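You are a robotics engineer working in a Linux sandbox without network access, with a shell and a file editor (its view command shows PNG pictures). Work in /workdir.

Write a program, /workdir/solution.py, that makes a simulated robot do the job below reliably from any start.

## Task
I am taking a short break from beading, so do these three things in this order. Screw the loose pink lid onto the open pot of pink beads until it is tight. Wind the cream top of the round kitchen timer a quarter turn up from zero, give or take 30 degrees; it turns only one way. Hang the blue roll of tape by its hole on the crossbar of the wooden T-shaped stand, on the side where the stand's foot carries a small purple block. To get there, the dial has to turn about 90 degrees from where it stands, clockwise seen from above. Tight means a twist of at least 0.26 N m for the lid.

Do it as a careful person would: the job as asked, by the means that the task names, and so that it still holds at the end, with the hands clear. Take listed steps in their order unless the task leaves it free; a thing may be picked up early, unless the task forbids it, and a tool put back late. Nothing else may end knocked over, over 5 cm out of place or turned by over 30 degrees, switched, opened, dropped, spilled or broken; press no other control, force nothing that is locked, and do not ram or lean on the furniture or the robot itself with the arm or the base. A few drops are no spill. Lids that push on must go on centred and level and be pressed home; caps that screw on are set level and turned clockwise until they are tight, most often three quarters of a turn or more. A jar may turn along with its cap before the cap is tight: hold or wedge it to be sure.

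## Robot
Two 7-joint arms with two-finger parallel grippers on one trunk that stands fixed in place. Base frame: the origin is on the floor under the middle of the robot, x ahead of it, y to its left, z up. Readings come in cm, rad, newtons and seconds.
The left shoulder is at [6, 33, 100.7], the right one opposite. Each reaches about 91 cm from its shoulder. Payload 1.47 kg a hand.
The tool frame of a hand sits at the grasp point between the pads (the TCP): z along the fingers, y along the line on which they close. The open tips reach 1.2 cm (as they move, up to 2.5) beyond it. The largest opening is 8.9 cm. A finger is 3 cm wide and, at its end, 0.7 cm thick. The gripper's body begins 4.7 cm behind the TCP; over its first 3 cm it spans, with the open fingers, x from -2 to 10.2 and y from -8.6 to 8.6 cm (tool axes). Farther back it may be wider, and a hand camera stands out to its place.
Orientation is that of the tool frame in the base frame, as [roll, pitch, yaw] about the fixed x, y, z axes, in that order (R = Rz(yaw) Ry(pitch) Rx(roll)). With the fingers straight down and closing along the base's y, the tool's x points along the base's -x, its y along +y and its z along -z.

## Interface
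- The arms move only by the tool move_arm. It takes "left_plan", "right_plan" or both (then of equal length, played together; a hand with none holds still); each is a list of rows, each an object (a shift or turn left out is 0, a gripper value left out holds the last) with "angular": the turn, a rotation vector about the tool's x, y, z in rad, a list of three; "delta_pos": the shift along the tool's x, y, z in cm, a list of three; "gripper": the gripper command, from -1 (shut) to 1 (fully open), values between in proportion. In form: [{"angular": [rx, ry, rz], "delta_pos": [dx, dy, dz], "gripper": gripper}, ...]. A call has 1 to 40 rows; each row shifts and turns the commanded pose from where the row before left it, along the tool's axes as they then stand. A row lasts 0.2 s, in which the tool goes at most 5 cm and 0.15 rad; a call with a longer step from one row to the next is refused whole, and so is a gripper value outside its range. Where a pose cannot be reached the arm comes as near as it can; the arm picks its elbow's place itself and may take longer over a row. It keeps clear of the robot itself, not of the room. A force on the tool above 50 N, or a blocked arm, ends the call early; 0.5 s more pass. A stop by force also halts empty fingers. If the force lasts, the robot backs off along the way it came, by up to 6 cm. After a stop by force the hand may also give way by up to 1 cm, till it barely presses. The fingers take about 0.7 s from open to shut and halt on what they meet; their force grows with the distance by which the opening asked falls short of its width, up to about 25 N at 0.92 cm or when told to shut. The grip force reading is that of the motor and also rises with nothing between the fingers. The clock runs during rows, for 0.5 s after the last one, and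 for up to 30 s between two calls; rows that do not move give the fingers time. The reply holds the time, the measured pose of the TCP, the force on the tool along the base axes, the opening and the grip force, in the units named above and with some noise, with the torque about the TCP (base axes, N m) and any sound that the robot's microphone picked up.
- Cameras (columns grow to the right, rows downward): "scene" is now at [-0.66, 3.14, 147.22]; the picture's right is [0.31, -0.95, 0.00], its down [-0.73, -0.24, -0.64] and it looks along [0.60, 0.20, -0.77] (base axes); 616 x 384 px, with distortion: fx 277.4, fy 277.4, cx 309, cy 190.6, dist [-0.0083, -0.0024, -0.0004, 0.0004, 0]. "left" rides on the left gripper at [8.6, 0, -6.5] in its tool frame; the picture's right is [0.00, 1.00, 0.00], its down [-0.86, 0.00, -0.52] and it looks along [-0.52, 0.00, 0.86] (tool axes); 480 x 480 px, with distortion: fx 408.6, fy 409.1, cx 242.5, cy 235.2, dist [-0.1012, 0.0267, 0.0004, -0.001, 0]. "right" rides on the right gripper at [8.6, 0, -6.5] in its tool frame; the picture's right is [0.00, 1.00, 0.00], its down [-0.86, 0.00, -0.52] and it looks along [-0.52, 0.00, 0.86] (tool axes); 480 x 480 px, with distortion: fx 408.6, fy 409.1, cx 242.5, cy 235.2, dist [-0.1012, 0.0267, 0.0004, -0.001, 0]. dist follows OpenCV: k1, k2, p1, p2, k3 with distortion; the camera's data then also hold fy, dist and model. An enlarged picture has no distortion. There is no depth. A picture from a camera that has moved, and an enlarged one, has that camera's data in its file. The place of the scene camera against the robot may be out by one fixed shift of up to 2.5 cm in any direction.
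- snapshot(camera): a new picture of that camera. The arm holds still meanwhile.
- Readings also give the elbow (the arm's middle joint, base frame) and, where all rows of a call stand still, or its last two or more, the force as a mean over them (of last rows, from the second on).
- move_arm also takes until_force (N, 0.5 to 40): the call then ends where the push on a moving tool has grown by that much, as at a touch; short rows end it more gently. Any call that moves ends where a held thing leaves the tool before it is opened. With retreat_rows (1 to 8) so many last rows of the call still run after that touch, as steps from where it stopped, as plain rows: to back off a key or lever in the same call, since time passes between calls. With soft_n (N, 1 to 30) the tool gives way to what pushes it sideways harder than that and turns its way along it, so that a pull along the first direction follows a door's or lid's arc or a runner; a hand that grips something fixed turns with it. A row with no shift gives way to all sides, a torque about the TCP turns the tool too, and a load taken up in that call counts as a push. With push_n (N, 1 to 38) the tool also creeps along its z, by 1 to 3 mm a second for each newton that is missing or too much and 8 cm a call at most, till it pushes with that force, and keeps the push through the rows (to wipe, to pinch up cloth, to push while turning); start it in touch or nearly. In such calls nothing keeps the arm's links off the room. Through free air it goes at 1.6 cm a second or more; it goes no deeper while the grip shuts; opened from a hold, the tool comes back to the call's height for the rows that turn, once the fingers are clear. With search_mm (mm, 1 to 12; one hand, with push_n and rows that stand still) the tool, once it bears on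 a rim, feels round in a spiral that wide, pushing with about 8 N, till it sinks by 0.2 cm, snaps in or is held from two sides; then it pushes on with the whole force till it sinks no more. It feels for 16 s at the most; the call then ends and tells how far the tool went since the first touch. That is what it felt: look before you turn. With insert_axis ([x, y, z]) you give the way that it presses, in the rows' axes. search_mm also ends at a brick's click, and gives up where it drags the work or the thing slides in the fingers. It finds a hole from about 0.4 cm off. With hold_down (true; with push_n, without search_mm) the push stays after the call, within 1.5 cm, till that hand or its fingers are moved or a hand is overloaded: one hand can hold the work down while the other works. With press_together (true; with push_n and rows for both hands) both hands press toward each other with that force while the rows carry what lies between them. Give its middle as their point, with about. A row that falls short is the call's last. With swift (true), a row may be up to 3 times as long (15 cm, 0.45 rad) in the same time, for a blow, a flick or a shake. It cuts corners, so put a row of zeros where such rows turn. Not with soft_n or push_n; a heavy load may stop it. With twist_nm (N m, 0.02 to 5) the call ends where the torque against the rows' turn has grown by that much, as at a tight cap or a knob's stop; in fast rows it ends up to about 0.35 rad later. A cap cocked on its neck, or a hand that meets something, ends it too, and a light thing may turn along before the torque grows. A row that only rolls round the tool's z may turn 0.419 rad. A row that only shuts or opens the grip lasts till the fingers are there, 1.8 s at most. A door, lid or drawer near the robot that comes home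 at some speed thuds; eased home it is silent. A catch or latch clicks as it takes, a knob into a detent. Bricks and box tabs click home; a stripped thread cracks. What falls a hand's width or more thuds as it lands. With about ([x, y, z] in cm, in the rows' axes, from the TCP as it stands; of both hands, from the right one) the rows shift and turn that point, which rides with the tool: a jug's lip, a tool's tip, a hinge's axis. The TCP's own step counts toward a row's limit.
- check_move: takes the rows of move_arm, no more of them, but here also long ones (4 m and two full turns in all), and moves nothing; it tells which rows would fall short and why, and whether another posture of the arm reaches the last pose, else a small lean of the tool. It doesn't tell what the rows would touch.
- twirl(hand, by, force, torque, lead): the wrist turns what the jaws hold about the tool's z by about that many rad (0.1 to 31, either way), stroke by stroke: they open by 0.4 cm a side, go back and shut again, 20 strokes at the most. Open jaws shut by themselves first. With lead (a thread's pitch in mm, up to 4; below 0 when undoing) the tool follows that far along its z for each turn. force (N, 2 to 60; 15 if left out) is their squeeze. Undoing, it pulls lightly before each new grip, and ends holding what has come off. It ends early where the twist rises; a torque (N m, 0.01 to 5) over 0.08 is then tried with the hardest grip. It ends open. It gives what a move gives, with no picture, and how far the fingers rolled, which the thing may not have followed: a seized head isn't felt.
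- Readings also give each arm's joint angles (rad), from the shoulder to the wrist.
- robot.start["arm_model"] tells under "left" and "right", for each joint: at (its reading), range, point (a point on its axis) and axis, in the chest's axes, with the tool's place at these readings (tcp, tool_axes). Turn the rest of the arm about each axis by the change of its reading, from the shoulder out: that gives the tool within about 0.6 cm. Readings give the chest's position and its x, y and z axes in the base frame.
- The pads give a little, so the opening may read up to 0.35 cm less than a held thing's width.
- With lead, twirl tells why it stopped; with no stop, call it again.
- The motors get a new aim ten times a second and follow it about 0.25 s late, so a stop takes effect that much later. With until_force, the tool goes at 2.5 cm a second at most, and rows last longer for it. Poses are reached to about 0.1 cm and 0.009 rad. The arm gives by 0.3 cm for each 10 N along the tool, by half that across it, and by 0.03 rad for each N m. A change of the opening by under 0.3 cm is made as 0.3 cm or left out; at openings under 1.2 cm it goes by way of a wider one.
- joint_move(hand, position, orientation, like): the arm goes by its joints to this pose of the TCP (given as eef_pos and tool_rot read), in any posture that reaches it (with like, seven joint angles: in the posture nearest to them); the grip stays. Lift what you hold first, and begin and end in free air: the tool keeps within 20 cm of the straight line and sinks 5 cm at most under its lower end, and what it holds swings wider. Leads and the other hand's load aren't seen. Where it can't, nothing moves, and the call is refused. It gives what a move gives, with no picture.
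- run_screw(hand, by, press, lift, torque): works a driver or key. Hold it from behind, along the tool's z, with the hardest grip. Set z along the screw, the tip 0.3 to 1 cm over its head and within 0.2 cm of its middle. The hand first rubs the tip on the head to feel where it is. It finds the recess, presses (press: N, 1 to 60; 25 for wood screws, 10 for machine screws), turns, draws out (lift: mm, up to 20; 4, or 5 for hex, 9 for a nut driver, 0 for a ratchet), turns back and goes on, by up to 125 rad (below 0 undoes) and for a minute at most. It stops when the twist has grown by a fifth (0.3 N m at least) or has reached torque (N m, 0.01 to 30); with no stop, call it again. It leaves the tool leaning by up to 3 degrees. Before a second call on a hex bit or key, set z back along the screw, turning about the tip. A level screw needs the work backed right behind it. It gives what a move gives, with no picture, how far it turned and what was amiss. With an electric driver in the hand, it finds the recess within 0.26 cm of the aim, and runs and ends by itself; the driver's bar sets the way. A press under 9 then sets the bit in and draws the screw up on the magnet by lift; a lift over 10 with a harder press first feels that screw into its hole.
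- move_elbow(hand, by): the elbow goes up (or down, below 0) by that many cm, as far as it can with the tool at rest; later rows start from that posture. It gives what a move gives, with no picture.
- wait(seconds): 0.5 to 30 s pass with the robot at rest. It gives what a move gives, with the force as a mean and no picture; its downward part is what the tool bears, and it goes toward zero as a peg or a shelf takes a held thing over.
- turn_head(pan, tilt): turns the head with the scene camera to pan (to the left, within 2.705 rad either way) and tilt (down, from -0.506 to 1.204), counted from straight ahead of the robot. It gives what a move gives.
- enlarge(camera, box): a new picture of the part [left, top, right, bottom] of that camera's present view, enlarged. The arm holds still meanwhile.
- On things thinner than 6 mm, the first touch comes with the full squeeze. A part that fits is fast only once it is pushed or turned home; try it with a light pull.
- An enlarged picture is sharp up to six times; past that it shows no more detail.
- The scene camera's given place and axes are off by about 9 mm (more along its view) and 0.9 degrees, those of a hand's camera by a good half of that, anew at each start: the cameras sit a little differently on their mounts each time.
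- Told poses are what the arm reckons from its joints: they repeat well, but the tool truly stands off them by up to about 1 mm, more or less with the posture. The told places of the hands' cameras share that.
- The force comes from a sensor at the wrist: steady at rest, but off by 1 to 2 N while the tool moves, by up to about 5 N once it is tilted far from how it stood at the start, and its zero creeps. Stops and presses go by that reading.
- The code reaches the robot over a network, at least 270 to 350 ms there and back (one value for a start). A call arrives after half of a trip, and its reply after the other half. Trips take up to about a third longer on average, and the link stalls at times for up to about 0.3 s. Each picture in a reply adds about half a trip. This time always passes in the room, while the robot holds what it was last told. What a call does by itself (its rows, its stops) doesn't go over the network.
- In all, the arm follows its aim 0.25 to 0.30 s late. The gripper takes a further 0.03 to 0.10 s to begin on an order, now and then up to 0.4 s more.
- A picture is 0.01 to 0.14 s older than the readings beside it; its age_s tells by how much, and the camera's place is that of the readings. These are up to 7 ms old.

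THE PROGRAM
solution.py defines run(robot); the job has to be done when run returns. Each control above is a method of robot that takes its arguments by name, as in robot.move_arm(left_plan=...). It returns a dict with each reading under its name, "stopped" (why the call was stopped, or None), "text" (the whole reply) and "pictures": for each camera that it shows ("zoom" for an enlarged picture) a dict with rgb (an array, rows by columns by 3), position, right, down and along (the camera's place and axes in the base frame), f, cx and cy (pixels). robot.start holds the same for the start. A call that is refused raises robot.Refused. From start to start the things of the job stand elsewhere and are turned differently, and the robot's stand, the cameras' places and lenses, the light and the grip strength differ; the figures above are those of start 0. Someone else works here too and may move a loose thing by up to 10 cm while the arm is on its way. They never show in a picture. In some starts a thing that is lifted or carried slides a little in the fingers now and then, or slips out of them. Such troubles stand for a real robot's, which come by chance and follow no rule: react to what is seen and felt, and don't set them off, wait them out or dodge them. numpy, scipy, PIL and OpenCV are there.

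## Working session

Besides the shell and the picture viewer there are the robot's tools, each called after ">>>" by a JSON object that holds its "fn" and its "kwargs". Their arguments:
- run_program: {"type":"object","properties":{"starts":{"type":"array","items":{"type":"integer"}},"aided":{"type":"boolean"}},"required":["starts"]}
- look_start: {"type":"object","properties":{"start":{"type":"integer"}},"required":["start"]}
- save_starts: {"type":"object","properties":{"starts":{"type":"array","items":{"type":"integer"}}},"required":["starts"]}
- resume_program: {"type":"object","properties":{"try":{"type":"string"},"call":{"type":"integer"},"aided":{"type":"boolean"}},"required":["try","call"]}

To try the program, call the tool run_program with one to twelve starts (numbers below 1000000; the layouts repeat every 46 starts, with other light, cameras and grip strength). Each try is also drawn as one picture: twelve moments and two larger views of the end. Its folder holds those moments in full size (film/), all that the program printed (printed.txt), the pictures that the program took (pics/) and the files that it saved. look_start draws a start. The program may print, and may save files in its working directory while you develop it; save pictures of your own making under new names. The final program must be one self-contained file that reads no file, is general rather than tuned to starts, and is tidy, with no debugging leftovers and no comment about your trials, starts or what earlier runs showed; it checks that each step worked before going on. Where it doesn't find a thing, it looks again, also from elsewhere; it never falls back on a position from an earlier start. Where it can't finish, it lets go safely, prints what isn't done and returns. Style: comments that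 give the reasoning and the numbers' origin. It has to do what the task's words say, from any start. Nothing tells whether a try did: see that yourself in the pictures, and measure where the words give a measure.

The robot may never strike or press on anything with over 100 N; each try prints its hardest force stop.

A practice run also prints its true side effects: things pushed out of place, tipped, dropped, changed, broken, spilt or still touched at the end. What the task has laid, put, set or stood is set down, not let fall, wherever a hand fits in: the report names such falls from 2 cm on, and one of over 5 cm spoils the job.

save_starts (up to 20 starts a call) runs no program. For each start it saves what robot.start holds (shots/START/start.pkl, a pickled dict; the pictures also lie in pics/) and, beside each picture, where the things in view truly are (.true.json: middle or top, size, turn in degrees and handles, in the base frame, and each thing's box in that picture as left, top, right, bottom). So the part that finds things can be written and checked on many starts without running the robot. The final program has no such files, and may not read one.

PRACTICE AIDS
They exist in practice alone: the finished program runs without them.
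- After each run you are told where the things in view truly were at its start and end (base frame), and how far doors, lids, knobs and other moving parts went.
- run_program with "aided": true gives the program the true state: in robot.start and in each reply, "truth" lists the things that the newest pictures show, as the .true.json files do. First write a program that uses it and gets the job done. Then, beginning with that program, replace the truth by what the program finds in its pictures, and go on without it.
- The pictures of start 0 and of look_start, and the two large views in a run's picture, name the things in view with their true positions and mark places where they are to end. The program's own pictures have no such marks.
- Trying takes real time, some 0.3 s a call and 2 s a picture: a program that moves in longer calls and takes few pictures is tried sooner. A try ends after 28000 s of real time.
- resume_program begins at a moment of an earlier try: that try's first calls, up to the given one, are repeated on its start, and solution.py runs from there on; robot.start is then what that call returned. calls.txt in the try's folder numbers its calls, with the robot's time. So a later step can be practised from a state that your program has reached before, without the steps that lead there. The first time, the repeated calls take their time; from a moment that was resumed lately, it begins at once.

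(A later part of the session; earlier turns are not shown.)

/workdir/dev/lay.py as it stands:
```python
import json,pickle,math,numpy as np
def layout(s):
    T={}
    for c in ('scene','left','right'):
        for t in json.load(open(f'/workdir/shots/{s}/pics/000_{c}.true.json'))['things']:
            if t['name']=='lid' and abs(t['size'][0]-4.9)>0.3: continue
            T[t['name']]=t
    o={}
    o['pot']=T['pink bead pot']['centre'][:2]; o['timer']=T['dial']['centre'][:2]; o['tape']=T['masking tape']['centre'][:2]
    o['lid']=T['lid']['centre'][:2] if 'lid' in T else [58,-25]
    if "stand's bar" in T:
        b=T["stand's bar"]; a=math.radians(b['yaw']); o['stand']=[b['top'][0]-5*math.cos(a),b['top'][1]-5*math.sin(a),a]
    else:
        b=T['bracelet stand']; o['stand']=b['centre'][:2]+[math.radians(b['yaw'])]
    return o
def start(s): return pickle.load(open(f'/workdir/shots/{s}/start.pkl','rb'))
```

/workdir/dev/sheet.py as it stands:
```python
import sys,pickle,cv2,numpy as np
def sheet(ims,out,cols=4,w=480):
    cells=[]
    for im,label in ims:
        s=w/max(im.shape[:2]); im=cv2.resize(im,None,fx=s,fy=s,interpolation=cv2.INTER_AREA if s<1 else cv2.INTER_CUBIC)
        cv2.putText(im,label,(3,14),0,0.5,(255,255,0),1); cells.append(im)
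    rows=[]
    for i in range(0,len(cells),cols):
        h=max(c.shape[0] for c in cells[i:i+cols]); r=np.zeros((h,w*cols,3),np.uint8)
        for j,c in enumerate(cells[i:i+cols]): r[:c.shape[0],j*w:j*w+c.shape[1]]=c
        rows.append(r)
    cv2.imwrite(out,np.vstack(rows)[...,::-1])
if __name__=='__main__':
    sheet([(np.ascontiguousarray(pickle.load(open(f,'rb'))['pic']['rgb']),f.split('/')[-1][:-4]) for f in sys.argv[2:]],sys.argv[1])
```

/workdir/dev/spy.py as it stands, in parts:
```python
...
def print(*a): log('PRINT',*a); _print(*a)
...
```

```bash
cd /workdir; cat src/a_geo.py src/b_arm.py
```

```text
"""Close the bead pot, wind the kitchen timer and hang up the roll of tape.

The head camera finds the things and the hand cameras measure them from close by, in both
cases by fitting a model of the thing to the picture.  Grasps are chosen by playing many
candidate routes through a model of the arm and keeping the one with the most room.
Lengths are in cm, angles in rad, and a pose is a 4 x 4 matrix in the base frame.
"""
import itertools
import math
from dataclasses import dataclass, replace
from functools import partial

import cv2
import numpy as np
from scipy import ndimage, optimize
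from scipy.spatial.transform import Rotation

DEG = math.pi / 180
UP = np.array([0.0, 0.0, 1.0])

# Sizes of the things, as measured on them.  Heights count from the table top.
TABLE = 75.0
POT_RADIUS = 2.6
LID_RADIUS, LID_HEIGHT = 2.45, 1.2
LID_LOOSE, LID_TIGHT = 5.4, 5.1           # the lid's lower edge: set on the neck, screwed home
TIMER_RADIUS, TIMER_BASE, TIMER_HEIGHT = 3.1, 3.4, 6.2
TAPE_RADIUS, TAPE_HOLE, TAPE_WIDTH = 5.6, 3.8, 2.5
FOOT_RADIUS, FOOT_HEIGHT = 5.0, 1.3
POST_RADIUS, POST_HEIGHT = 1.0, 20.3
BAR_RADIUS, BAR_REACH, BAR_HEIGHT = 0.6, 8.5, 17.2

# From the robot's description.
FULL_GAP = 8.9
FINGER_WIDTH = 3.0


class Unfinished(Exception):
    """An attempt at a step has failed; the message says how."""


# --------------------------------------------------------------------------- geometry
# All helpers take single values or stacks of them, so that candidates go through at once.

def vec(x, y, z):
    return np.stack(np.broadcast_arrays(x, y, z), -1).astype(float)


def level(heading):
    """The level unit vector that points along a heading."""
    return vec(np.cos(heading), np.sin(heading), 0)


def heading_of(v):
    return np.arctan2(v[..., 1], v[..., 0])


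def length(v):
    return np.linalg.norm(v, axis=-1)


def unit(v):
    return v / np.maximum(length(v), 1e-9)[..., None]


def shift(v):
    v = np.asarray(v, float)
    T = np.tile(np.eye(4), v.shape[:-1] + (1, 1))
    T[..., :3, 3] = v
    return T


def turn(rotvec):
    w = np.asarray(rotvec, float)
    T = shift(np.zeros_like(w))
    T[..., :3, :3] = Rotation.from_rotvec(w.reshape(-1, 3)).as_matrix().reshape(w.shape + (3,))
    return T


def rotvec_of(T):
    R = T[..., :3, :3]
    return Rotation.from_matrix(R.reshape(-1, 3, 3)).as_rotvec().reshape(R.shape[:-1])


def inverse(T):
    return np.linalg.inv(T)


def origin(T):
    return T[..., :3, 3]


def carry(T, points):
    """Points given in the frame T, in the base frame."""
    return points @ np.swapaxes(T[..., :3, :3], -1, -2) + origin(T)[..., None, :]


def backed(T, distance):
    return T @ shift(vec(0, 0, -np.asarray(distance)))


def raised(T, height):
    return shift(vec(0, 0, height)) @ T


def swung(T, centre, angle):
    """T turned about the vertical through centre, anticlockwise seen from above."""
    return shift(centre) @ turn(vec(0, 0, angle)) @ shift(-centre) @ T


def hand_pose(point, heading, lean=0.0, reach=0.0):
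    """A tool pose with point lying reach beyond the TCP.

    The camera's side of the hand faces along heading.  At lean 0 the fingers point down; a
    positive lean tips the hand over to the camera's side, about the line on which it closes.
    """
    tipped = turn(vec(0, lean, 0)) @ np.diag([1.0, -1.0, -1.0, 1.0])
    return backed(shift(point) @ turn(vec(0, 0, heading)) @ tipped, reach)


def between(A, B, fraction):
    """The pose part of the way from A to B, along a straight line and the shortest turn."""
    T = A @ turn(fraction * rotvec_of(inverse(A) @ B))
    T[..., :3, 3] = origin(A) + fraction * (origin(B) - origin(A))
    return T


def steps_needed(A, B, step, angle):
    far = np.max(length(origin(B) - origin(A))) / step
    return max(1, math.ceil(max(far, np.max(length(rotvec_of(inverse(A) @ B))) / angle)))


def route_of(*poses):
    """Stacks of poses, one for each waypoint, as an array [candidate, waypoint, 4, 4]."""
    return np.stack(np.broadcast_arrays(*poses), -3).reshape(-1, len(poses), 4, 4)


def options(*choices):
    """Every combination of the choices, as one array for each of them."""
    return [np.array(column) for column in zip(*itertools.product(*choices))]


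def ring(radius, height, count):
    return radius * level(np.arange(count) * 2 * math.pi / count) + height * UP


# --------------------------------------------------------------------------- the arm

def tip_reach(gap):
    """How far the finger tips stand beyond the TCP: 1.2 cm when open, 2.5 cm near shut.

    Each finger swings on a 5.5 cm link that stands 3.55 cm outward when the hand is open.
    """
    outward = 3.55 - (FULL_GAP - gap) / 2
    return 1.2 + math.sqrt(5.5 ** 2 - outward ** 2) - math.sqrt(5.5 ** 2 - 3.55 ** 2)


FINGER_BALLS, LINK_BALLS = 18, 9      # the first and the last of an arm's balls


def hand_balls(gap):
    """Balls (x, y, z, radius) in the tool frame that cover the hand, the fingers first."""
    tip, side = tip_reach(gap), gap / 2
    balls = [(x, s * (side + thick), tip - back, 0.7) for s in (1, -1) for x in (-0.9, 0, 0.9)
             for back, thick in ((0.6, 0.35), (1.7, 0.65), (2.9, 0.65))]
    for s in (1, -1):
        balls += [(x, s * (side + out), tip - back, 1.0) for x in (-0.7, 0.7)
                  for back, out in ((4.5, 1.0), (6.0, 2.4), (7.6, 3.9))]  # the finger's links
        balls += [(0, s * 2.8, -7.3, 2.7), (0, s * 2.1, -10.5, 3.4), (0, s * 1.5, -14.0, 4.1)]
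    balls += [(0, 0, -7.3, 2.7), (0, -1, -17.5, 4.7), (0, 0, -21.5, 4.7), (0, 0, -25.5, 4.9)]
    balls += [(9.2, 0, -8.65, 2.3), (6.0, 0, -11.0, 1.9), (-4.1, 0, -10.0, 2.3)]  # camera, mounts
    return np.array(balls)


class Arm:
    """Kinematics and bulk of one arm, for stacks of postures."""

    def __init__(self, start, side):
        model = start["arm_model"][side]
        chest = shift(start["chest position"])
        chest[:3, :3] = np.array(start["chest axes"]).T
        self.at = np.array(model["at"])
        self.low, self.high = np.array(model["range"]).T
        self.points = carry(chest, np.array(model["point"]))
        self.axes = unit(np.array(model["axis"]) @ chest[:3, :3].T)
        self.tool = chest @ shift(model["tcp"]) @ turn(
            Rotation.from_matrix(np.array(model["tool_axes"]).T).as_rotvec())
        self.twists = np.zeros((7, 4, 4))
        self.twists[:, :3, :3] = np.cross(np.eye(3), self.axes[:, None])
        self.twists[:, :3, 3] = np.cross(self.points, self.axes)
        self.shoulder, _, upper, elbow, wrist = self.points[:5]
        corner = wrist - (wrist - elbow) @ self.axes[4] * self.axes[4]
        self.upper_arm = np.array([(self.shoulder + upper) / 2, upper, elbow])
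        self.forearm = corner + np.linspace(0, 1, 6)[:, None] * (wrist - corner)

    def links(self, q):
        """How each link has moved from the model's posture, [posture, link, 4, 4]."""
        d = (q - self.at)[..., None, None]
        T = np.eye(4) + np.sin(d) * self.twists + (1 - np.cos(d)) * (self.twists @ self.twists)
        for i in range(1, 7):
            T[:, i] = T[:, i - 1] @ T[:, i]
        return T

    def pose(self, q):
        return self.links(q)[:, 6] @ self.tool

    def solve(self, q, goal, rounds):
        """Postures at goal by the least joint motion from q, which is how the robot follows
        rows too, and whether each got there."""
        for remaining in range(rounds, -1, -1):
            T = self.links(q)
            tool = T[:, 6] @ self.tool
            # 30 cm, a link's length, weighs as much as 1 rad.
            error = np.concatenate([(origin(goal) - origin(tool)) / 30,
                                    rotvec_of(goal @ inverse(tool))], -1)
            arrived = length(error) < 0.004
            if not remaining or arrived.all():
                return q, arrived
            axes = np.einsum("nijk,ik->nij", T[..., :3, :3], self.axes)
            points = np.einsum("nijk,ik->nij", T[..., :3, :3], self.points) + origin(T)
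            Jt = np.concatenate([np.cross(axes, origin(tool)[:, None] - points) / 30, axes], -1)
            normal = np.swapaxes(Jt, 1, 2) @ Jt + 1e-3 * np.eye(6)
            step = (Jt @ np.linalg.solve(normal, error[..., None]))[..., 0]
            step /= np.maximum(1, np.abs(step).max(-1, keepdims=True) / 0.5)
            q = np.clip(q + step, self.low, self.high)

    def seeds(self, goal):
        """Elbow-up postures from which to solve for goal: the wrist bent either way and the
        elbow swung to either side, with the last joint turned to suit."""
        toward = (origin(backed(goal, 25.0)) - self.shoulder) * (1, 1, 0)
        pan = heading_of(toward) * np.sign(self.axes[0, 2])
        shapes = np.array([[0, 0.3, 0, 1.7, 0, 1.3, 0], [0, 0.5, 0, 1.4, 0, -0.7, 0],
                           [0.4, 0.5, -0.6, 1.8, 1.2, 1.2, 0], [-0.4, 0.5, 0.6, 1.8, -1.2, 1.2, 0],
                           [0.4, 0.5, -0.6, 1.8, -1.2, 1.2, 0], [-0.4, 0.5, 0.6, 1.8, 1.2, 1.2, 0]])
        q = np.repeat(shapes[None], len(goal), 0)
        q[..., 0] += pan[:, None]
        q = q.reshape(-1, 7)
        rest = inverse(self.pose(q)) @ np.repeat(goal, len(shapes), 0)
        roll = np.arctan2(rest[:, 1, 0] - rest[:, 0, 1], rest[:, 0, 0] + rest[:, 1, 1])
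        q[:, 6] = roll * np.sign(self.axes[6] @ self.tool[:3, 2])
        return np.clip(q, self.low, self.high), np.repeat(np.arange(len(goal)), len(shapes))

    def slack(self, q):
        """How far a posture is from a joint's stop, a stretched elbow (which is straight at
        0.4 rad) or a straight wrist, where small moves of the tool need large ones of joints."""
        stops = np.minimum(q - self.low, self.high - q).min(-1)
        return np.minimum(np.minimum(stops, q[:, 3] - 0.45), np.abs(q[:, 5]))

    def balls(self, q, in_tool):
        """Centres and radii of the balls in_tool and of those that cover the links."""
        T = self.links(q)
        centres = [carry(T[:, 6] @ self.tool, in_tool[:, :3]),
                   carry(T[:, 3], self.forearm), carry(T[:, 2], self.upper_arm)]
        # The links are about 10 cm thick; the balls are wider, to close the gaps between them.
        radii = np.r_[in_tool[:, 3], 6.0, 6.0, 6.0, 6.0, 6.5, 7.0, 7.0, 7.0, 7.0]
        return np.concatenate(centres, 1), radii


# --------------------------------------------------------------------------- planning

def to_segment(points, a, b):
    along = np.clip((points - a) @ (b - a) / max((b - a) @ (b - a), 1e-9), 0, 1)
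    return length(points - a - along[..., None] * (b - a))


def to_column(points, centre, radius, height):
    """Distance to a cylinder that stands on the table."""
    side = length(points[..., :2] - centre[:2]) - radius
    top = points[..., 2] - TABLE - height
    return np.hypot(np.maximum(side, 0), np.maximum(top, 0)) + np.minimum(np.maximum(side, top), 0)


COLUMNS = {"pot": [(POT_RADIUS, LID_LOOSE + LID_HEIGHT)], "lid": [(LID_RADIUS, LID_HEIGHT)],
           "timer": [(TIMER_RADIUS, TIMER_HEIGHT)], "tape": [(TAPE_RADIUS, TAPE_WIDTH)],
           "stand": [(FOOT_RADIUS, FOOT_HEIGHT + 1.0), (POST_RADIUS, POST_HEIGHT)],
           "hung tape": [(TAPE_RADIUS - 1.0, BAR_HEIGHT + 2.5)]}


@dataclass
class Room:
    """What a hand has to keep clear of.  Each thing's frame lies in the middle of its foot;
    the stand's x axis points along the half of the bar that is to take the tape."""
    things: dict
    table: object = None
    other_arm: tuple = None
    doubt: float = 0.0       # by how much the things' places may be off

    def without(self, *names):
        kept = {name: T for name, T in self.things.items() if name not in names}
        return replace(self, things=kept)

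    def to_things(self, centres):
        nearest = np.full(centres.shape[:-1], 99.0)
        for name, T in self.things.items():
            for radius, height in COLUMNS[name]:
                lifted = height + max(0.0, T[2, 3] - TABLE) + radius * length(T[:2, 2])
                nearest = np.minimum(nearest, to_column(centres, origin(T), radius, lifted))
        if "stand" in self.things:
            ends = carry(self.things["stand"], vec((-8.0, 8.0), 0, BAR_HEIGHT))
            nearest = np.minimum(nearest, to_segment(centres, *ends) - BAR_RADIUS - 0.1)
        return nearest - self.doubt

    def clearance(self, centres, radii):
        """The least gap between each posture's balls and anything known."""
        nearest = self.to_things(centres)
        # Trunk and head fit within 15 cm of the robot's middle; each arm stands on a column.
        nearest = np.minimum(nearest, length(centres[..., :2]) - 15.0)
        to_columns = to_column(np.abs(centres[:, :-LINK_BALLS]), vec(6, 33, 0), 10.0, 34.0)
        nearest[:, :-LINK_BALLS] = np.minimum(nearest[:, :-LINK_BALLS], to_columns)
        if self.other_arm is not None:
            for centre, radius in zip(*self.other_arm):
                nearest = np.minimum(nearest, length(centres - centre) - radius)
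        # The table's height is known exactly, so the hand may work close to it; the links,
        # whose shape is only roughly known, keep farther off everything.
        above = centres[..., 2] - TABLE + 1.5
        above[:, :FINGER_BALLS] += 1.5
        gaps = np.minimum(nearest, above) - radii
        gaps[:, -LINK_BALLS:] -= 1.5
        return gaps.min(-1)

    def crowding(self, centres, radii):
        """How deep each posture dips toward clutter.  Its height is not known, so this is a
        cost and not a bar; trays, tubs and jars on a work table are mostly under 7 cm."""
        if self.table is None:
            return np.zeros(len(centres))
        top = np.maximum(centres[..., 2] - TABLE - 7.0, 0)
        gap = np.hypot(self.table.to_clutter(centres), top) - radii
        return np.maximum(1.0 - gap[:, FINGER_BALLS:].min(-1), 0)


def play(arm, q, routes, room, balls):
    """Follow routes from the postures q.  Gives a penalty for each, infinite where the arm
    can't follow or would touch something, and the postures at their ends.

    Things are measured to 0.3 cm, so a route needs 0.4 cm of room; 3 cm is all that it can want.
    """
    # An elbow in its usual place, high over the line to the hand, is safest and nearest.
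    unusual = 0.5 * q[:, 2] ** 2 + 0.05 * q[:, 4] ** 2
    q, count = q.copy(), len(q)
    room_left, slack, crowding = np.full(count, 99.0), np.full(count, 9.0), np.zeros(count)
    live = np.arange(count)
    for leg in range(routes.shape[1]):
        A, B = routes[:, max(leg - 1, 0)], routes[:, leg]
        steps = steps_needed(A[live], B[live], 2.5, 0.2)
        for fraction in np.arange(1, steps + 1) / steps:
            q[live], arrived = arm.solve(q[live], between(A[live], B[live], fraction), 4)
            bulk = arm.balls(q[live], balls)
            room_left[live] = np.minimum(room_left[live], room.clearance(*bulk))
            crowding[live] = np.maximum(crowding[live], room.crowding(*bulk))
            slack[live] = np.minimum(slack[live], arm.slack(q[live]))
            live = live[arrived & (room_left[live] > 0.4) & (slack[live] > 0.12)]
            if not len(live):
                return np.full(count, np.inf), q
    penalty = np.full(count, np.inf)
    penalty[live] = (np.maximum(3.0 - room_left, 0) ** 2 + 0.5 * crowding + unusual
                     + 20 * np.maximum(0.5 - slack, 0) ** 2)[live]
    return penalty, q


def postures(arm, goals):
    """The distinct postures that reach each of goals, and which goal each belongs to."""
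    q, which = arm.seeds(goals)
    q, arrived = arm.solve(q, goals[which], 25)
    q, which = q[arrived], which[arrived]
    _, first = np.unique(np.c_[which, np.round(q / 0.7)], axis=0, return_index=True)
    return q[first], which[first]


def rate(arm, routes, room, balls):
    """For each route the least penalty with which it can be run, and the posture to start in."""
    penalty, start = np.full(len(routes), np.inf), np.zeros((len(routes), 7))
    q, which = postures(arm, routes[:, 0])
    if len(q):
        played, _ = play(arm, q, routes[which], room, balls)
        for i in np.argsort(-played):
            penalty[which[i]], start[which[i]] = played[i], q[i]
    return penalty, start


def joint_path(arm, q0, q1, room, balls):
    """Postures through which straight joint moves lead from q0 to q1 with room to spare.

    Two trees of postures grow from the ends until they meet; then corners are cut.
    """
    ends, radii = arm.balls(np.array([q0, q1]), balls)
    end_room, end_lowest = room.clearance(ends, radii), (ends[..., 2] - radii).min(-1)

    def free(a, b):
        q = np.linspace(a, b, math.ceil(np.abs(b - a).max() / 0.04) + 1)
        centres, _ = arm.balls(q, balls)
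        # Away from its ends, the path keeps 4 cm from known things and 14 cm over the table.
        away = length(centres[:, None] - ends).max(-1)
        needed = np.minimum((end_room - 0.3 + 0.1 * away).min(-1), 4.0)
        floor = np.minimum((end_lowest - 1.0 + 0.25 * away).min(-1), TABLE + 14.0)
        return ((room.clearance(centres, radii) > needed).all()
                and ((centres[..., 2] - radii).min(-1) > floor).all()
                and centres[..., 0].min() > -20.0 and np.abs(centres[..., 1]).max() < 82.0)

    def lineage(tree, i):
        return [tree[i][0]] + (lineage(tree, tree[i][1]) if i else [])

    if free(q0, q1):
        return [q1]
    random, trees = np.random.default_rng(0), ([(q0, 0)], [(q1, 0)])
    for attempt in range(1200):
        grown, other = trees[attempt % 2], trees[1 - attempt % 2]
        aim = q0 + random.random(7) * (q1 - q0) + random.normal(0, 0.25 + attempt / 1500, 7)
        aim[1] -= 0.4 * random.random()  # a raised shoulder is the likeliest way over things
        aim = np.clip(aim, arm.low + 0.1, arm.high - 0.1)
        i = int(np.argmin([length(q - aim) for q, _ in grown]))
        new = grown[i][0] + (aim - grown[i][0]) * min(1.0, 0.7 / length(aim - grown[i][0]))
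        if not free(grown[i][0], new):
            continue
        grown.append((new, i))
        j = int(np.argmin([length(q - new) for q, _ in other]))
        if free(new, other[j][0]):
            rest = lineage(grown, len(grown) - 1)[::-1] + lineage(other, j)
            rest, path = rest[::-1] if attempt % 2 else rest, []
            while len(rest) > 1:
                rest = rest[next((k for k in range(len(rest) - 1, 1, -1)
                                  if free(rest[0], rest[k])), 1):]
                path.append(rest[0])
            return path
    raise Unfinished("found no free way for the arm")
```

```bash
cd /workdir; for s in 34 36 39 42; do echo == $s; cat runs/038_start$s/printed.txt; ls runs/038_start$s; ls runs/038_start$s/pics | wc -l; done; cat dev/spy.py; cat dev/vis.py; cat dev/mock.py; cat build.sh
```

```text
== 34
The lid is tight: it bore 0.41 N m.
While trying to hang up the tape: the tape is not seen where it should be.
While trying to hang up the tape: it slipped from the fingers.
While trying to hang up the tape: found no way to bring the tape to the bar.
While trying to hang up the tape: found no way to bring the tape to the bar.
While trying to hang up the tape: the timer is not seen where it should be.
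While trying to hang up the tape: found no way to bring the tape to the bar.
While trying to hang up the tape: found no way to bring the tape to the bar.
While trying to hang up the tape: found no way to bring the tape to the bar.
Not done: hang up the tape.
calls.txt
film
film.png
pics
printed.txt
solution.py
524
== 36
The lid is tight: it bore 0.42 N m.
While trying to wind the timer: the timer is not seen where it should be.
While trying to wind the timer: the timer is not seen where it should be.
While trying to wind the timer: the timer is not seen where it should be.
While trying to wind the timer: found no way to work on the timer.
While trying to wind the timer: found no way to work on the timer.
While trying to wind the timer: found no way to work on the timer.
While trying to wind the timer: found no way to work on the timer.
While trying to wind the timer: found no way to work on the timer.
Not done: wind the timer, hang up the tape.
calls.txt
film
film.png
pics
printed.txt
solution.py
508
== 39
The lid is tight: it bore 0.42 N m.
While trying to wind the timer: found no way to work on the timer.
While trying to wind the timer: the timer is not seen where it should be.
All is done.
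calls.txt
film
film.png
pics
printed.txt
solution.py
316
== 42
The lid is tight: it bore 0.43 N m.
While trying to wind the timer: found no way to work on the timer.
While trying to wind the timer: found no way to work on the timer.
While trying to wind the timer: the timer is not seen where it should be.
While trying to wind the timer: found no way to work on the timer.
While trying to wind the timer: found no way to work on the timer.
While trying to wind the timer: found no way to work on the timer.
While trying to wind the timer: found no way to work on the timer.
While trying to wind the timer: the timer is not seen where it should be.
Not done: wind the timer, hang up the tape.
calls.txt
film
film.png
pics
printed.txt
solution.py
580


# ---- dev only
import pickle, os
_S=dict(truth={},n=0,now={},body=None)
def log(*a):
    with open('log.txt','a') as f: _print('%4.0f'%(_S['body'].state['time_s'] if _S['body'] else 0),*a,file=f)
_print=print
def print(*a): log('PRINT',*a); _print(*a)
np.set_printoptions(precision=2,suppress=True,linewidth=170)
def _take(rep):
    now={}
    for t in rep.get('truth',[]) or []:
        if t['name']=='lid' and abs(t['size'][0]-4.9)>0.3: continue
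        now[t['name']]=t
    _S['truth'].update(now); _S['now']=now
def _true(name):
    T=_S['truth']
    try:
        if name=='stand':
            b=T["stand's bar"]; a=b['yaw']*DEG; p=np.array(b['top'])-5*level(a); return shift([p[0],p[1],TABLE])@turn([0,0,a])
        c=T[{'pot':'pink bead pot','closed pot':'pink bead pot','lid':'lid','timer':'dial','tape':'masking tape'}[name]]['centre']
        return shift([c[0],c[1],c[2]-0.6 if name=='lid' else TABLE])
    except KeyError: return shift([0,0,0.])
def _wrap(cls,name,after):
    f=getattr(cls,name)
    def g(s,*a,**k):
        r=f(s,*a,**k); after(s,r,*a,**k); return r
    setattr(cls,name,g)
def _call(s,r,control,**k):
    _S['body']=s; _S['n']+=1
    if r.get('pictures'): _take(r)
    if r.get('stopped'): log('  stop',control,str(r['stopped'])[:70],{x:y for x,y in k.items() if 'plan' not in x})
    for l in r.get('text','').split('\n'):
        if any(w in l for w in ('sound','heard','microphone','click','thud','tick','crack')): log('  SOUND',l[:120])
_wrap(Body,'call',_call)
def _shot(s,v,*a):
    v.n=_S['n']; side=v.camera
    pickle.dump(dict(rgb=np.clip(v.rgb,0,255).astype(np.uint8),pic=_S['pic'],cam=side,mount=s.mounts[side],truth=_S['truth'],now=_S['now'],tool=None if side=='scene' else s.body.pose(side)) if 0 else dict(pic=_S['pic'],cam=side,mount=s.mounts[side],truth=_S['truth'],now=_S['now'],tool=None if side=='scene' else s.body.pose(side)),open('p%03d_%s.pkl'%(v.n,side),'wb'))
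_vi=View.__init__
def _vi2(s,picture,*a): _S['pic']=picture; _vi(s,picture,*a)
View.__init__=_vi2
_wrap(Eyes,'snapshot',_shot); _wrap(Eyes,'enlarged',_shot)
_measure=measure
def measure(view,name,guess,span,doubt):
    s=_measure(view,name,guess,span,doubt); T=_true(name); e=(origin(s.frame)-origin(T))[:2]
    if name=='tape' and s.frame[2,2]<0.9999 and s.share>0.3: t=_S['truth'].get('masking tape',{}); log('FALLEN %.2f'%s.share,carry(s.frame,1.25*UP[None])[0]-t.get('centre',0),'tilt %.0f'%(np.arccos(s.frame[2,2])/DEG),t.get('tilt'))
    if s.share<0.2 and view.camera=='scene': return s
    log('  see',view.n,view.camera,name.replace(' ','_'),'%.2f'%s.share,e,'moved %.1f'%length((origin(s.frame)-origin(guess))[:2]),'yaw %.0f'%((rotvec_of(inverse(T)@s.frame)[2]/DEG+90)%180-90) if name=='stand' else '')
    return s
_wrap(Job,'note',lambda s,r,name,si: name=='stand' and (log('    purple',si.views[0].camera,None if toward_purple(si.views[0],si.frame) is None else '%.0f'%((heading_of(s.purple)-heading_of(_true('stand')[:,0]))/DEG%360)),s.purple is not None and (s.things['stand'][:,0]@_true('stand')[:,0]<0) and log('WRONG SIDE')))
_wrap(Eyes,'calibrate',lambda s,r,side,name,*a: log('calib',side,origin(r)-origin(_true(name)),origin(s.mounts[side]),rotvec_of(s.mounts[side])/DEG))
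_wrap(Eyes,'align_head',lambda s,r,*a: log('align',origin(s.mounts['scene']),rotvec_of(s.mounts['scene'])/DEG))
_wrap(Eyes,'table',lambda s,r,things: pickle.dump((r.from_clutter.astype(np.float16),r.from_unusable.astype(np.float16),things),open('table.pkl','wb')))
def _held(s,r,view,name,guess,tips):
    t=_S['truth'].get({'lid':'lid','tape':'masking tape'}[name],{}); h=(0.6 if name=='lid' else 1.25)*UP[None]
    log('held',view.n,name,'%.2f'%r.share,'slid',carry(r.frame,h)[0]-carry(guess,h)[0],'tipped %.1f'%(np.arccos(min(1,r.frame[:,2]@guess[:,2]))/DEG),'err',carry(r.frame,h)[0]-t.get('centre',0),'tilt %.1f true'%(np.arccos(abs(r.frame[2,2]))/DEG),t.get('tilt'))
_wrap(Eyes,'held',_held)
_best=best_of
def best_of(view,name,frames,freedom,margin=0.5):
    r=_best(view,name,frames,freedom,margin); _S['best']=r; return r
_wrap(Eyes,'tape_hangs',lambda s,r,stand: log('hangs',_S['n'],r,'%.2f'%_S['best'].share,carry(inverse(stand),np.array([_S['truth'].get('masking tape',{}).get('centre',[0,0,0])]))[0]))
def _rows(s,r,side,rows,**k):
    if 'search_mm' in k: log('SEARCH',r)
    if 'push_n' in k or 'until_force' in k and k['until_force']<4: log('  at',side,origin(s.pose(side)),k)
    if _S.get('dial'): _S['dial'].append(round(float(s.force(side)[2]),1))
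_wrap(Body,'rows',_rows)
_td=Job.turn_dial
def _td2(s,side,a):
    _S['dial']=[round(float(s.body.force(side)[2]),1)]; _td(s,side,a); log('dial forces',_S.pop('dial'))
Job.turn_dial=_td2
_wrap(Body,'grasp',lambda s,r,side,w,name: log('grasp',side,name,s.gap(side),s.state[side+'_grasp_force']))
_tw=Body.twist
def _tw2(s,side,c):
    r=_tw(s,side,c); _S.setdefault('tw',[]).append(round(float(r),2)); return r
Body.twist=_tw2
_wrap(Job,'turn_lid',lambda s,r,*a: log('stroke',_S.pop('tw'),s.body.force('right')))
_wrap(Job,'turn_dial',lambda s,r,side,a: log('wound',side,round(s.dial()/DEG)))
_wrap(Job,'move_thing',lambda s,r,n,t: log(n.upper(),'MOVED',t,'home',s.pot_home))
_wrap(Job,'put_lid_on',lambda s,r: log('lid on; pot yaw',_S['truth']['pink bead pot']['yaw'] if _S['truth'] else 0))
_wrap(Job,'attempt',lambda s,r,step,what,*a: log('==',what,r,{k:_S['truth'][k].get('yaw') for k in ('pink bead pot','kitchen timer') if k in _S['truth']},_S['truth'].get('dial',{}).get('now')))
_plan=plan_tape
def plan_tape(*a):
    p=_plan(*a); log('tape plan',origin(p.carry@inverse(p.grasp)).round().tolist()); return p
import os; os.environ['OMP_NUM_THREADS']='1'
import pickle,glob,sys,time
sys.path.insert(0,'/workdir/dev')
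for f in ('a_geo','b_arm','c_vision'): exec(open(f'/workdir/src/{f}.py').read())
from sheet import sheet
np.set_printoptions(precision=2,suppress=True,linewidth=150)
I=np.eye(4)
def load(f): return pickle.load(open(f,'rb'))
def true(T,name):
    if name in('stand','foot'):
        if "stand's bar" in T:
            b=T["stand's bar"]; a=b['yaw']*DEG; p=np.array(b['top'])-5*level(a)
            if 'bracelet stand' in T and abs(T['bracelet stand']['centre'][0]-p[0])<0.3: p=T['bracelet stand']['centre']
        else: b=T['bracelet stand']; a=b['yaw']*DEG; p=b['centre']
        return shift([p[0],p[1],TABLE])@turn([0,0,a])
    k={'pot':'pink bead pot','beads':'pink bead pot','closed pot':'pink bead pot','lid':'lid','timer':'dial','tape':'masking tape'}[name]
    c=T[k]['centre']
    return shift([c[0],c[1],c[2]-0.6 if name=='lid' and c[2]>76 else TABLE])
def draw(v,name,frame,s=1,im=None):
    if im is None: im=cv2.resize(np.clip(v.rgb,0,255).astype(np.uint8),None,fx=s,fy=s,interpolation=cv2.INTER_CUBIC)
    _,px,n,sc,sh=(a[0] for a in v.trace(name,frame[None],60))
    for p in px[sh]: cv2.circle(im,tuple(np.round((p+0.5)*s-0.5).astype(int).tolist()),1,(0,255,0),-1)
    return im
def view_of(f):
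    d=load(f); return View(d['pic'],d['cam'],d['mount']),d
"""kinematic mock: runs the Job's planning on layouts (true or random), reporting failures"""
import os; os.environ['OMP_NUM_THREADS']='1'
import sys,time,io,contextlib,traceback
sys.path.insert(0,'/workdir/dev')
import lay
for f in ('a_geo','b_arm','d_body','e_plans','f_job'): exec(compile(open(f'/workdir/src/{f}.py').read(),f,'exec'))
def log(*a): pass
_pt=plan_tape; INFO=[]
def plan_tape(arm,tape,room):
    t=time.time(); p=_pt(arm,tape,room); fr=p.carry@inverse(p.grasp); c=carry(fr,np.array([[0,0,1.25]]))[:,0]
    n=p.way[:3,2]; INFO.append('over %.1f'%(-3.8*n[0]*n[2]/np.sqrt(1-n[2]**2))); INFO.append('lift %.1f n%d high %.0f t%.0f'%(fr[0,2,3]-tape[2,3],len(fr),length(np.diff(c[:,:2],axis=0))[int(fr[0,2,3]<78):].sum(),time.time()-t)); return p
class Refused(Exception): pass
class Mock:
    Refused=Refused
    def __init__(s,st,W):
        s.start=dict(st); s.W=W; s.arms={h:Arm(st,h) for h in ('left','right')}; s.q={h:np.array(st[h+'_joint angles']) for h in s.arms}
        s.gap={h:8.9 for h in s.arms}; s.t=0; s.held={}; s.turned=0; s.press={h:None for h in s.arms}; s.jm=0; s.minclear=99; s.moves=[]
    def T(s,h): return s.arms[h].pose(s.q[h][None])[0]
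    def rep(s,stopped=None):
        r={'time_s':s.t,'stopped':stopped}
        for h in s.arms:
            T=s.T(h); r[h+'_eef_pos']=origin(T).tolist(); r[h+'_tool_rot']=Rotation.from_matrix(T[:3,:3]).as_euler('xyz').tolist()
            r[h+'_joint angles']=s.q[h].tolist(); r[h+'_finger_gap']=s.gap[h]
            r[h+'_ft_force']=[0,0,0 if s.press[h] is None else 33*(s.press[h]-T[2,3])]
            r[h+'_torque']=[0,0,max(0,s.turned/DEG-255)*0.015 if s.held.get(h,('',))[0]=='lid' else 0]
        return r
    def turn_head(s,**k): return s.rep()
    def joint_move(s,hand,position,orientation,like):
        s.q[hand]=np.array(like); s.t+=2; s.jm+=1; return s.rep()
    def move_arm(s,left_plan=None,right_plan=None,until_force=None,**k):
        h='left' if left_plan else 'right'; T=s.T(h); s.t+=0.85
        for r in left_plan or right_plan:
            s.t+=0.2
            if 'gripper' in r:
                g=(r['gripper']+1)*8.9/2; s.t+=1
                if g==0:
                    tip=origin(backed(T,-2.2)); d={n:length(tip-origin(s.W[n])-z*UP) for n,z in (('pot',2.4),('lid',0.1),('timer',4.3))}
                    d['tape']=abs(length(tip-origin(s.W['tape']))-4.4); n=min(d,key=d.get)
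                    if d[n]>1.3: print('missed',d); s.gap[h]=0; continue
                    s.gap[h]={'pot':5.15,'lid':4.9,'timer':6.15,'tape':2.2}[n]; s.held[h]=(n,inverse(T)@s.W[n])
                    if n=='timer': s.press[h]=T[2,3]
                    if n=='pot' and h=='right': s.moves.append(origin(s.W['pot'])[:2].round())
                else:
                    s.gap[h]=g; s.held.pop(h,None); s.press[h]=None
            if 'delta_pos' in r:
                assert length(np.array(r['delta_pos']))<=5 and length(np.array(r['angular']))<=0.15,r
                N=T@shift(r['delta_pos'])@turn(r['angular']); n=s.held.get(h,('',))[0]
                if n=='lid' and length(origin(s.W['lid']-s.W['pot'])[:2])<0.3:
                    if until_force and (N@s.held[h][1])[2,3]<TABLE+5.35: return s.rep('force')
                    if s.W['lid'][2,3]<TABLE+5.7: s.turned-=rotvec_of(N@inverse(T))[2]
                if n=='pot' and until_force and (N@s.held[h][1])[2,3]<TABLE-0.05: return s.rep('force')
                q,ok=s.arms[h].solve(s.q[h][None],N[None],10); s.q[h]=q[0]; T=N
                if n and n!='timer':
                    new=s.T(h)@s.held[h][1]
                    if n=='pot' and s.turned>1: s.W['lid']=new@inverse(s.W['pot'])@s.W['lid']
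                    s.W[n]=new
        return s.rep()
class Tab:
    def __init__(s,e): s.e=e
    def to_clutter(s,p): return np.full(p.shape[:-1],50.0)
    def to_unusable(s,p): return p[...,0]-s.e
class Si:
    def __init__(s,f): s.frame=f; s.share=1; s.views=[None]
def toward_purple(v,f): return f[:3,0]
def grounded(frame): return raised(frame, TABLE - frame[2, 3])
class Eyes:
    SURE=0.7
    def __init__(s,body): s.W=body.robot.W; s.body=body
    def true(s,n):
        T=s.W[n.split()[-1]]; return T if n in('stand','tape') else shift([T[0,3],T[1,3],TABLE])
    def search(s,o,n,last): return Si(s.true(n))
    def inspect(s,o,n,*a): return Si(s.true(n))
    def snapshot(s,side): pass
    def close_up(s,side,n,g): return Si(s.true(n))
    def calibrate(s,side,n,p,g): return s.true(n)
    def align_head(s,t): pass
    def table(s,t): return Tab(min(s.W['lid'][0,3]-10,s.W['tape'][0,3]-5))
    def lid_and_pot(s,lid,pot): return s.W['lid'],s.true('pot')
    def tape_in_hand(s,t): return t
    def stand_moved(s,*a): return None
    def lid_upturned(s,*a): return False
    def lid_state(s,*a): return 'on'
    def tape_hangs(s,st): return s.W['tape'][2,3]>85
def rand_layout(seed):
    g=np.random.default_rng(seed)
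    while True:
        d=g.uniform(-18,6); u=g.uniform
        L={'pot':[u(52,72)+d,u(-40,8)],'lid':[58+d,u(-30,-20)],'timer':[u(56,82),u(-34,13)],'tape':[u(50,66)+d,u(16,47)],'stand':[u(57,80)+d,u(-2,26),u(-3.14,3.14)]}
        R={'pot':4.5,'lid':4,'timer':6,'tape':6,'stand':9}
        if all(np.hypot(L[a][0]-L[b][0],L[a][1]-L[b][1])>R[a]+R[b] for a in L for b in L if a<b): return L
if __name__=='__main__':
  for s in eval(sys.argv[1]):
    L=lay.layout(s) if s<20 else rand_layout(s)
    if s in (1,2,6,8,9,11,15): L['lid']=[{2:38}.get(s,56),-22 if s not in (9,15) else -32]
    W={k:shift([*v[:2],TABLE]) for k,v in L.items()}; W['stand']=W['stand']@turn([0,0,L['stand'][2]])
    INFO.clear(); m=Mock(lay.start(s%20),W); t=time.time(); b=io.StringIO()
    with contextlib.redirect_stdout(b):
        try:
            if os.environ.get('TAPE'):
                j=Job(m); j.leave_start(); j.get_ready(); j.lid_on=True; j.things.pop('lid'); j.rings_at=1020
                if os.environ['TAPE']=='edge': W['tape']=W['tape']@shift([0,0,5.6])@turn([0,0,s*1.0])@turn([0,math.pi/2,0])@shift([0,0,-1.25])
                j.hang_tape(); print('All is done.')
            else: run(m)
        except Exception: traceback.print_exc(file=b,limit=-3)
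    out=[l for l in b.getvalue().split('\n') if l and not l.startswith(('seat','tight '))]
    out=[l.split(' False')[0] if l.startswith('hang') else ' '.join(l.split()[:3]) if l.startswith('wound') else l for l in out]
    bad=not out or out[0]!='All is done.'
    if bad or len(sys.argv)<3: print(s,'%ds jm%d cpu%d'%(m.t,m.jm,time.time()-t),[x.tolist() for x in m.moves],'|'.join(out),INFO,{k:np.round(v,1).tolist() for k,v in L.items()} if bad else '',flush=True)
#!/bin/bash
# ./build.sh [files to put in place of the vision part / after it]
cd /workdir
if [ "$1" = stub ]; then cat src/a_geo.py src/b_arm.py dev/stub_eyes.py src/d_body.py src/e_plans.py src/f_job.py > solution.py
else cat src/a_geo.py src/b_arm.py src/c_vision.py src/d_body.py src/e_plans.py src/f_job.py "$@" > solution.py; fi
python3 -m py_compile solution.py && wc -l solution.py
```

```bash
cd /workdir; ls runs/038_start36/pics | sed -n '1,400p' | grep png | tr '\n' ' ' | cut -c1-3000; grep -n "" runs/038_start36/calls.txt | sed -n '150,215p' | cut -c1-110; ./build.sh dev/spy.py
```

```text
000_left.png 000_right.png 000_scene.png 010_scene.png 011_zoom.png 012_zoom.png 013_zoom.png 014_zoom.png 015_zoom.png 016_zoom.png 017_zoom.png 018_zoom.png 020_zoom.png 021_zoom.png 024_right.png 026_right.png 028_right.png 031_right.png 033_right.png 035_right.png 042_left.png 044_left.png 047_left.png 049_left.png 052_left.png 054_left.png 058_scene.png 059_zoom.png 060_zoom.png 061_zoom.png 062_scene.png 063_zoom.png 064_zoom.png 065_zoom.png 066_zoom.png 067_zoom.png 068_zoom.png 069_zoom.png 070_zoom.png 071_zoom.png 073_zoom.png 074_zoom.png 075_scene.png 076_zoom.png 077_zoom.png 078_zoom.png 079_zoom.png 080_scene.png 081_zoom.png 082_zoom.png 083_zoom.png 084_zoom.png 085_zoom.png 086_zoom.png 087_zoom.png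 088_zoom.png 089_zoom.png 091_zoom.png 092_zoom.png 096_right.png 100_right.png 101_right.png 107_right.png 119_right.png 120_right.png 129_left.png 135_right.png 169_right.png 176_scene.png 177_zoom.png 178_zoom.png 179_zoom.png 180_zoom.png 181_zoom.png 182_zoom.png 183_zoom.png 184_zoom.png 185_zoom.png 186_zoom.png 188_right.png 190_zoom.png 191_zoom.png 192_zoom.png 193_zoom.png 194_zoom.png 201_left.png 204_scene.png 205_zoom.png 206_zoom.png 207_zoom.png 208_zoom.png 209_zoom.png 210_zoom.png 211_zoom.png 212_zoom.png 213_zoom.png 214_zoom.png 216_right.png 217_zoom.png 218_zoom.png 219_zoom.png 220_zoom.png 221_zoom.png 226_left.png 227_zoom.png 228_zoom.png 229_zoom.png 230_zoom.png 231_zoom.png 235_left.png 237_scene.png 238_zoom.png 239_zoom.png 240_zoom.png 241_zoom.png 242_zoom.png 243_zoom.png 244_zoom.png 245_zoom.png 246_zoom.png 247_zoom.png 249_right.png 250_zoom.png 251_zoom.png 252_zoom.png 253_zoom.png 254_zoom.png 260_right.png 263_scene.png 264_zoom.png 265_zoom.png 266_zoom.png 267_zoom.png 268_zoom.png 269_zoom.png 270_zoom.png 271_zoom.png 272_zoom.png 273_zoom.png 275_right.png 276_zoom.png 277_zoom.png 278_zoom.png 279_zoom.png 280_zoom.png 284_left.png 285_zoom.png 286_zoom.png 287_zoom.png 288_zoom.png 289_zoom.png 292_right.png 293_zoom.png 294_zoom.png 296_scene.png 297_zoom.png 298_zoom.png 299_zoom.png 300_zoom.png 301_zoom.png 302_zoom.png 303_zoom.png 304_zoom.png 305_zoom.png 306_zoom.png 308_right.png 309_zoom.png 310_zoom.png 311_zoom.png 312_zoom.png 313_zoom.png 316_left.png 317_zoom.png 318_zoom.png 320_zoom.png 321_zoom.png 322_zoom.png 325_right.png 326_zoom.png 328_scene.png 329_zoom.png 330_zoom.png 331_zoom.png 332_zoom.png 333_zoom.png 334_zoom.png 335_zoom.png 336_zoom.png 337_zoom.png 338_zoom.png 340_right.png 341_zoom.png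 342_zoom.png 343_zoom.png 344_zoom.png 345_zoom.png 348_left.png 349_zoom.png 350_zoom.png 351_zoom.png 
150:150 213.8 s enlarge
151:151 214.5 s enlarge
152:152 215.1 s enlarge
153:153 215.6 s enlarge
154:154 216.1 s enlarge
155:155 216.6 s enlarge
156:156 217.1 s enlarge
157:157 218.0 s enlarge
158:158 218.5 s enlarge
159:159 219.0 s enlarge
160:160 224.0 s joint_move
161:161 224.3 s snapshot
162:162 224.8 s enlarge
163:163 225.3 s enlarge
164:164 225.8 s enlarge
165:165 226.3 s enlarge
166:166 226.8 s enlarge
167:167 229.6 s joint_move
168:168 233.1 s move_arm
169:169 235.9 s joint_move
170:170 238.6 s joint_move
171:171 241.3 s joint_move
172:172 241.6 s snapshot
173:173 243.6 s joint_move
174:174 246.2 s joint_move
175:175 246.5 s snapshot
176:176 247.3 s enlarge
177:177 248.0 s enlarge
178:178 248.6 s enlarge
179:179 249.2 s enlarge
180:180 249.7 s enlarge
181:181 250.3 s enlarge
182:182 250.8 s enlarge
183:183 251.8 s enlarge
184:184 252.4 s enlarge
185:185 252.9 s enlarge
186:186 256.6 s joint_move
187:187 256.9 s snapshot
188:188 257.4 s enlarge
189:189 257.9 s enlarge
190:190 258.5 s enlarge
191:191 259.0 s enlarge
192:192 259.5 s enlarge
193:193 262.4 s joint_move
194:194 265.5 s joint_move
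195:195 267.8 s joint_move
196:196 268.1 s snapshot
197:197 268.6 s enlarge
198:198 269.0 s enlarge
199:199 269.6 s enlarge
200:200 270.1 s enlarge
201:201 270.6 s enlarge
202:202 272.7 s joint_move
203:203 277.1 s joint_move
204:204 277.4 s snapshot
205:205 279.5 s joint_move
206:206 279.8 s snapshot
207:207 280.5 s enlarge
208:208 281.2 s enlarge
209:209 281.8 s enlarge
210:210 282.3 s enlarge
211:211 282.9 s enlarge
212:212 283.4 s enlarge
213:213 283.9 s enlarge
214:214 284.8 s enlarge
215:215 285.4 s enlarge
2100 solution.py
```

>>> {"fn": "save_starts", "kwargs": {"starts": [34,36,39,42]}}

```text
shots/34: start.pkl, pics/000_scene.true.json, pics/000_right.true.json, pics/000_left.true.json
shots/36: start.pkl, pics/000_scene.true.json, pics/000_right.true.json, pics/000_left.true.json
shots/39: start.pkl, pics/000_scene.true.json, pics/000_right.true.json, pics/000_left.true.json
shots/42: start.pkl, pics/000_scene.true.json, pics/000_right.true.json, pics/000_left.true.json
```

```bash
cd /workdir; cat dev/sheet.py; python3 - <<'E'
import cv2,numpy as np
ims=[cv2.imread(f) for f in ['runs/038_start36/pics/176_scene.png','runs/038_start42/pics/000_scene.png']]
import glob
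for s in (34,36,39,42):
    fs=sorted(glob.glob(f'runs/038_start{s}/pics/*scene.png')); print(s,[f[-13:-10] for f in fs])
out=[]
for s in (34,36,39,42):
    fs=sorted(glob.glob(f'runs/038_start{s}/pics/*scene.png'))
    im=cv2.imread(fs[3]); out.append(cv2.resize(im[20:260,130:490],None,fx=2,fy=2,interpolation=cv2.INTER_CUBIC))
cv2.imwrite('/tmp/a.png',np.vstack([np.hstack(out[:2]),np.hstack(out[2:])]))
E
```

```text
import sys,pickle,cv2,numpy as np
def sheet(ims,out,cols=4,w=480):
    cells=[]
    for im,label in ims:
        s=w/max(im.shape[:2]); im=cv2.resize(im,None,fx=s,fy=s,interpolation=cv2.INTER_AREA if s<1 else cv2.INTER_CUBIC)
        cv2.putText(im,label,(3,14),0,0.5,(255,255,0),1); cells.append(im)
    rows=[]
    for i in range(0,len(cells),cols):
        h=max(c.shape[0] for c in cells[i:i+cols]); r=np.zeros((h,w*cols,3),np.uint8)
        for j,c in enumerate(cells[i:i+cols]): r[:c.shape[0],j*w:j*w+c.shape[1]]=c
        rows.append(r)
    cv2.imwrite(out,np.vstack(rows)[...,::-1])
if __name__=='__main__':
    sheet([(np.ascontiguousarray(pickle.load(open(f,'rb'))['pic']['rgb']),f.split('/')[-1][:-4]) for f in sys.argv[2:]],sys.argv[1])
34 ['000', '009', '055', '059', '070', '075', '180', '204', '276', '278', '299', '301', '325', '327', '345', '347', '366', '368', '402', '404', '461', '478', '480', '496', '498']
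36 ['000', '010', '058', '062', '075', '080', '176', '204', '237', '263', '296', '328', '360', '392']
39 ['000', '009', '057', '061', '072', '077', '188', '212', '243', '272', '338', '340', '365', '374']
42 ['000', '008', '058', '062', '073', '078', '183', '207', '246', '285', '309', '348', '386', '424', '462']
```

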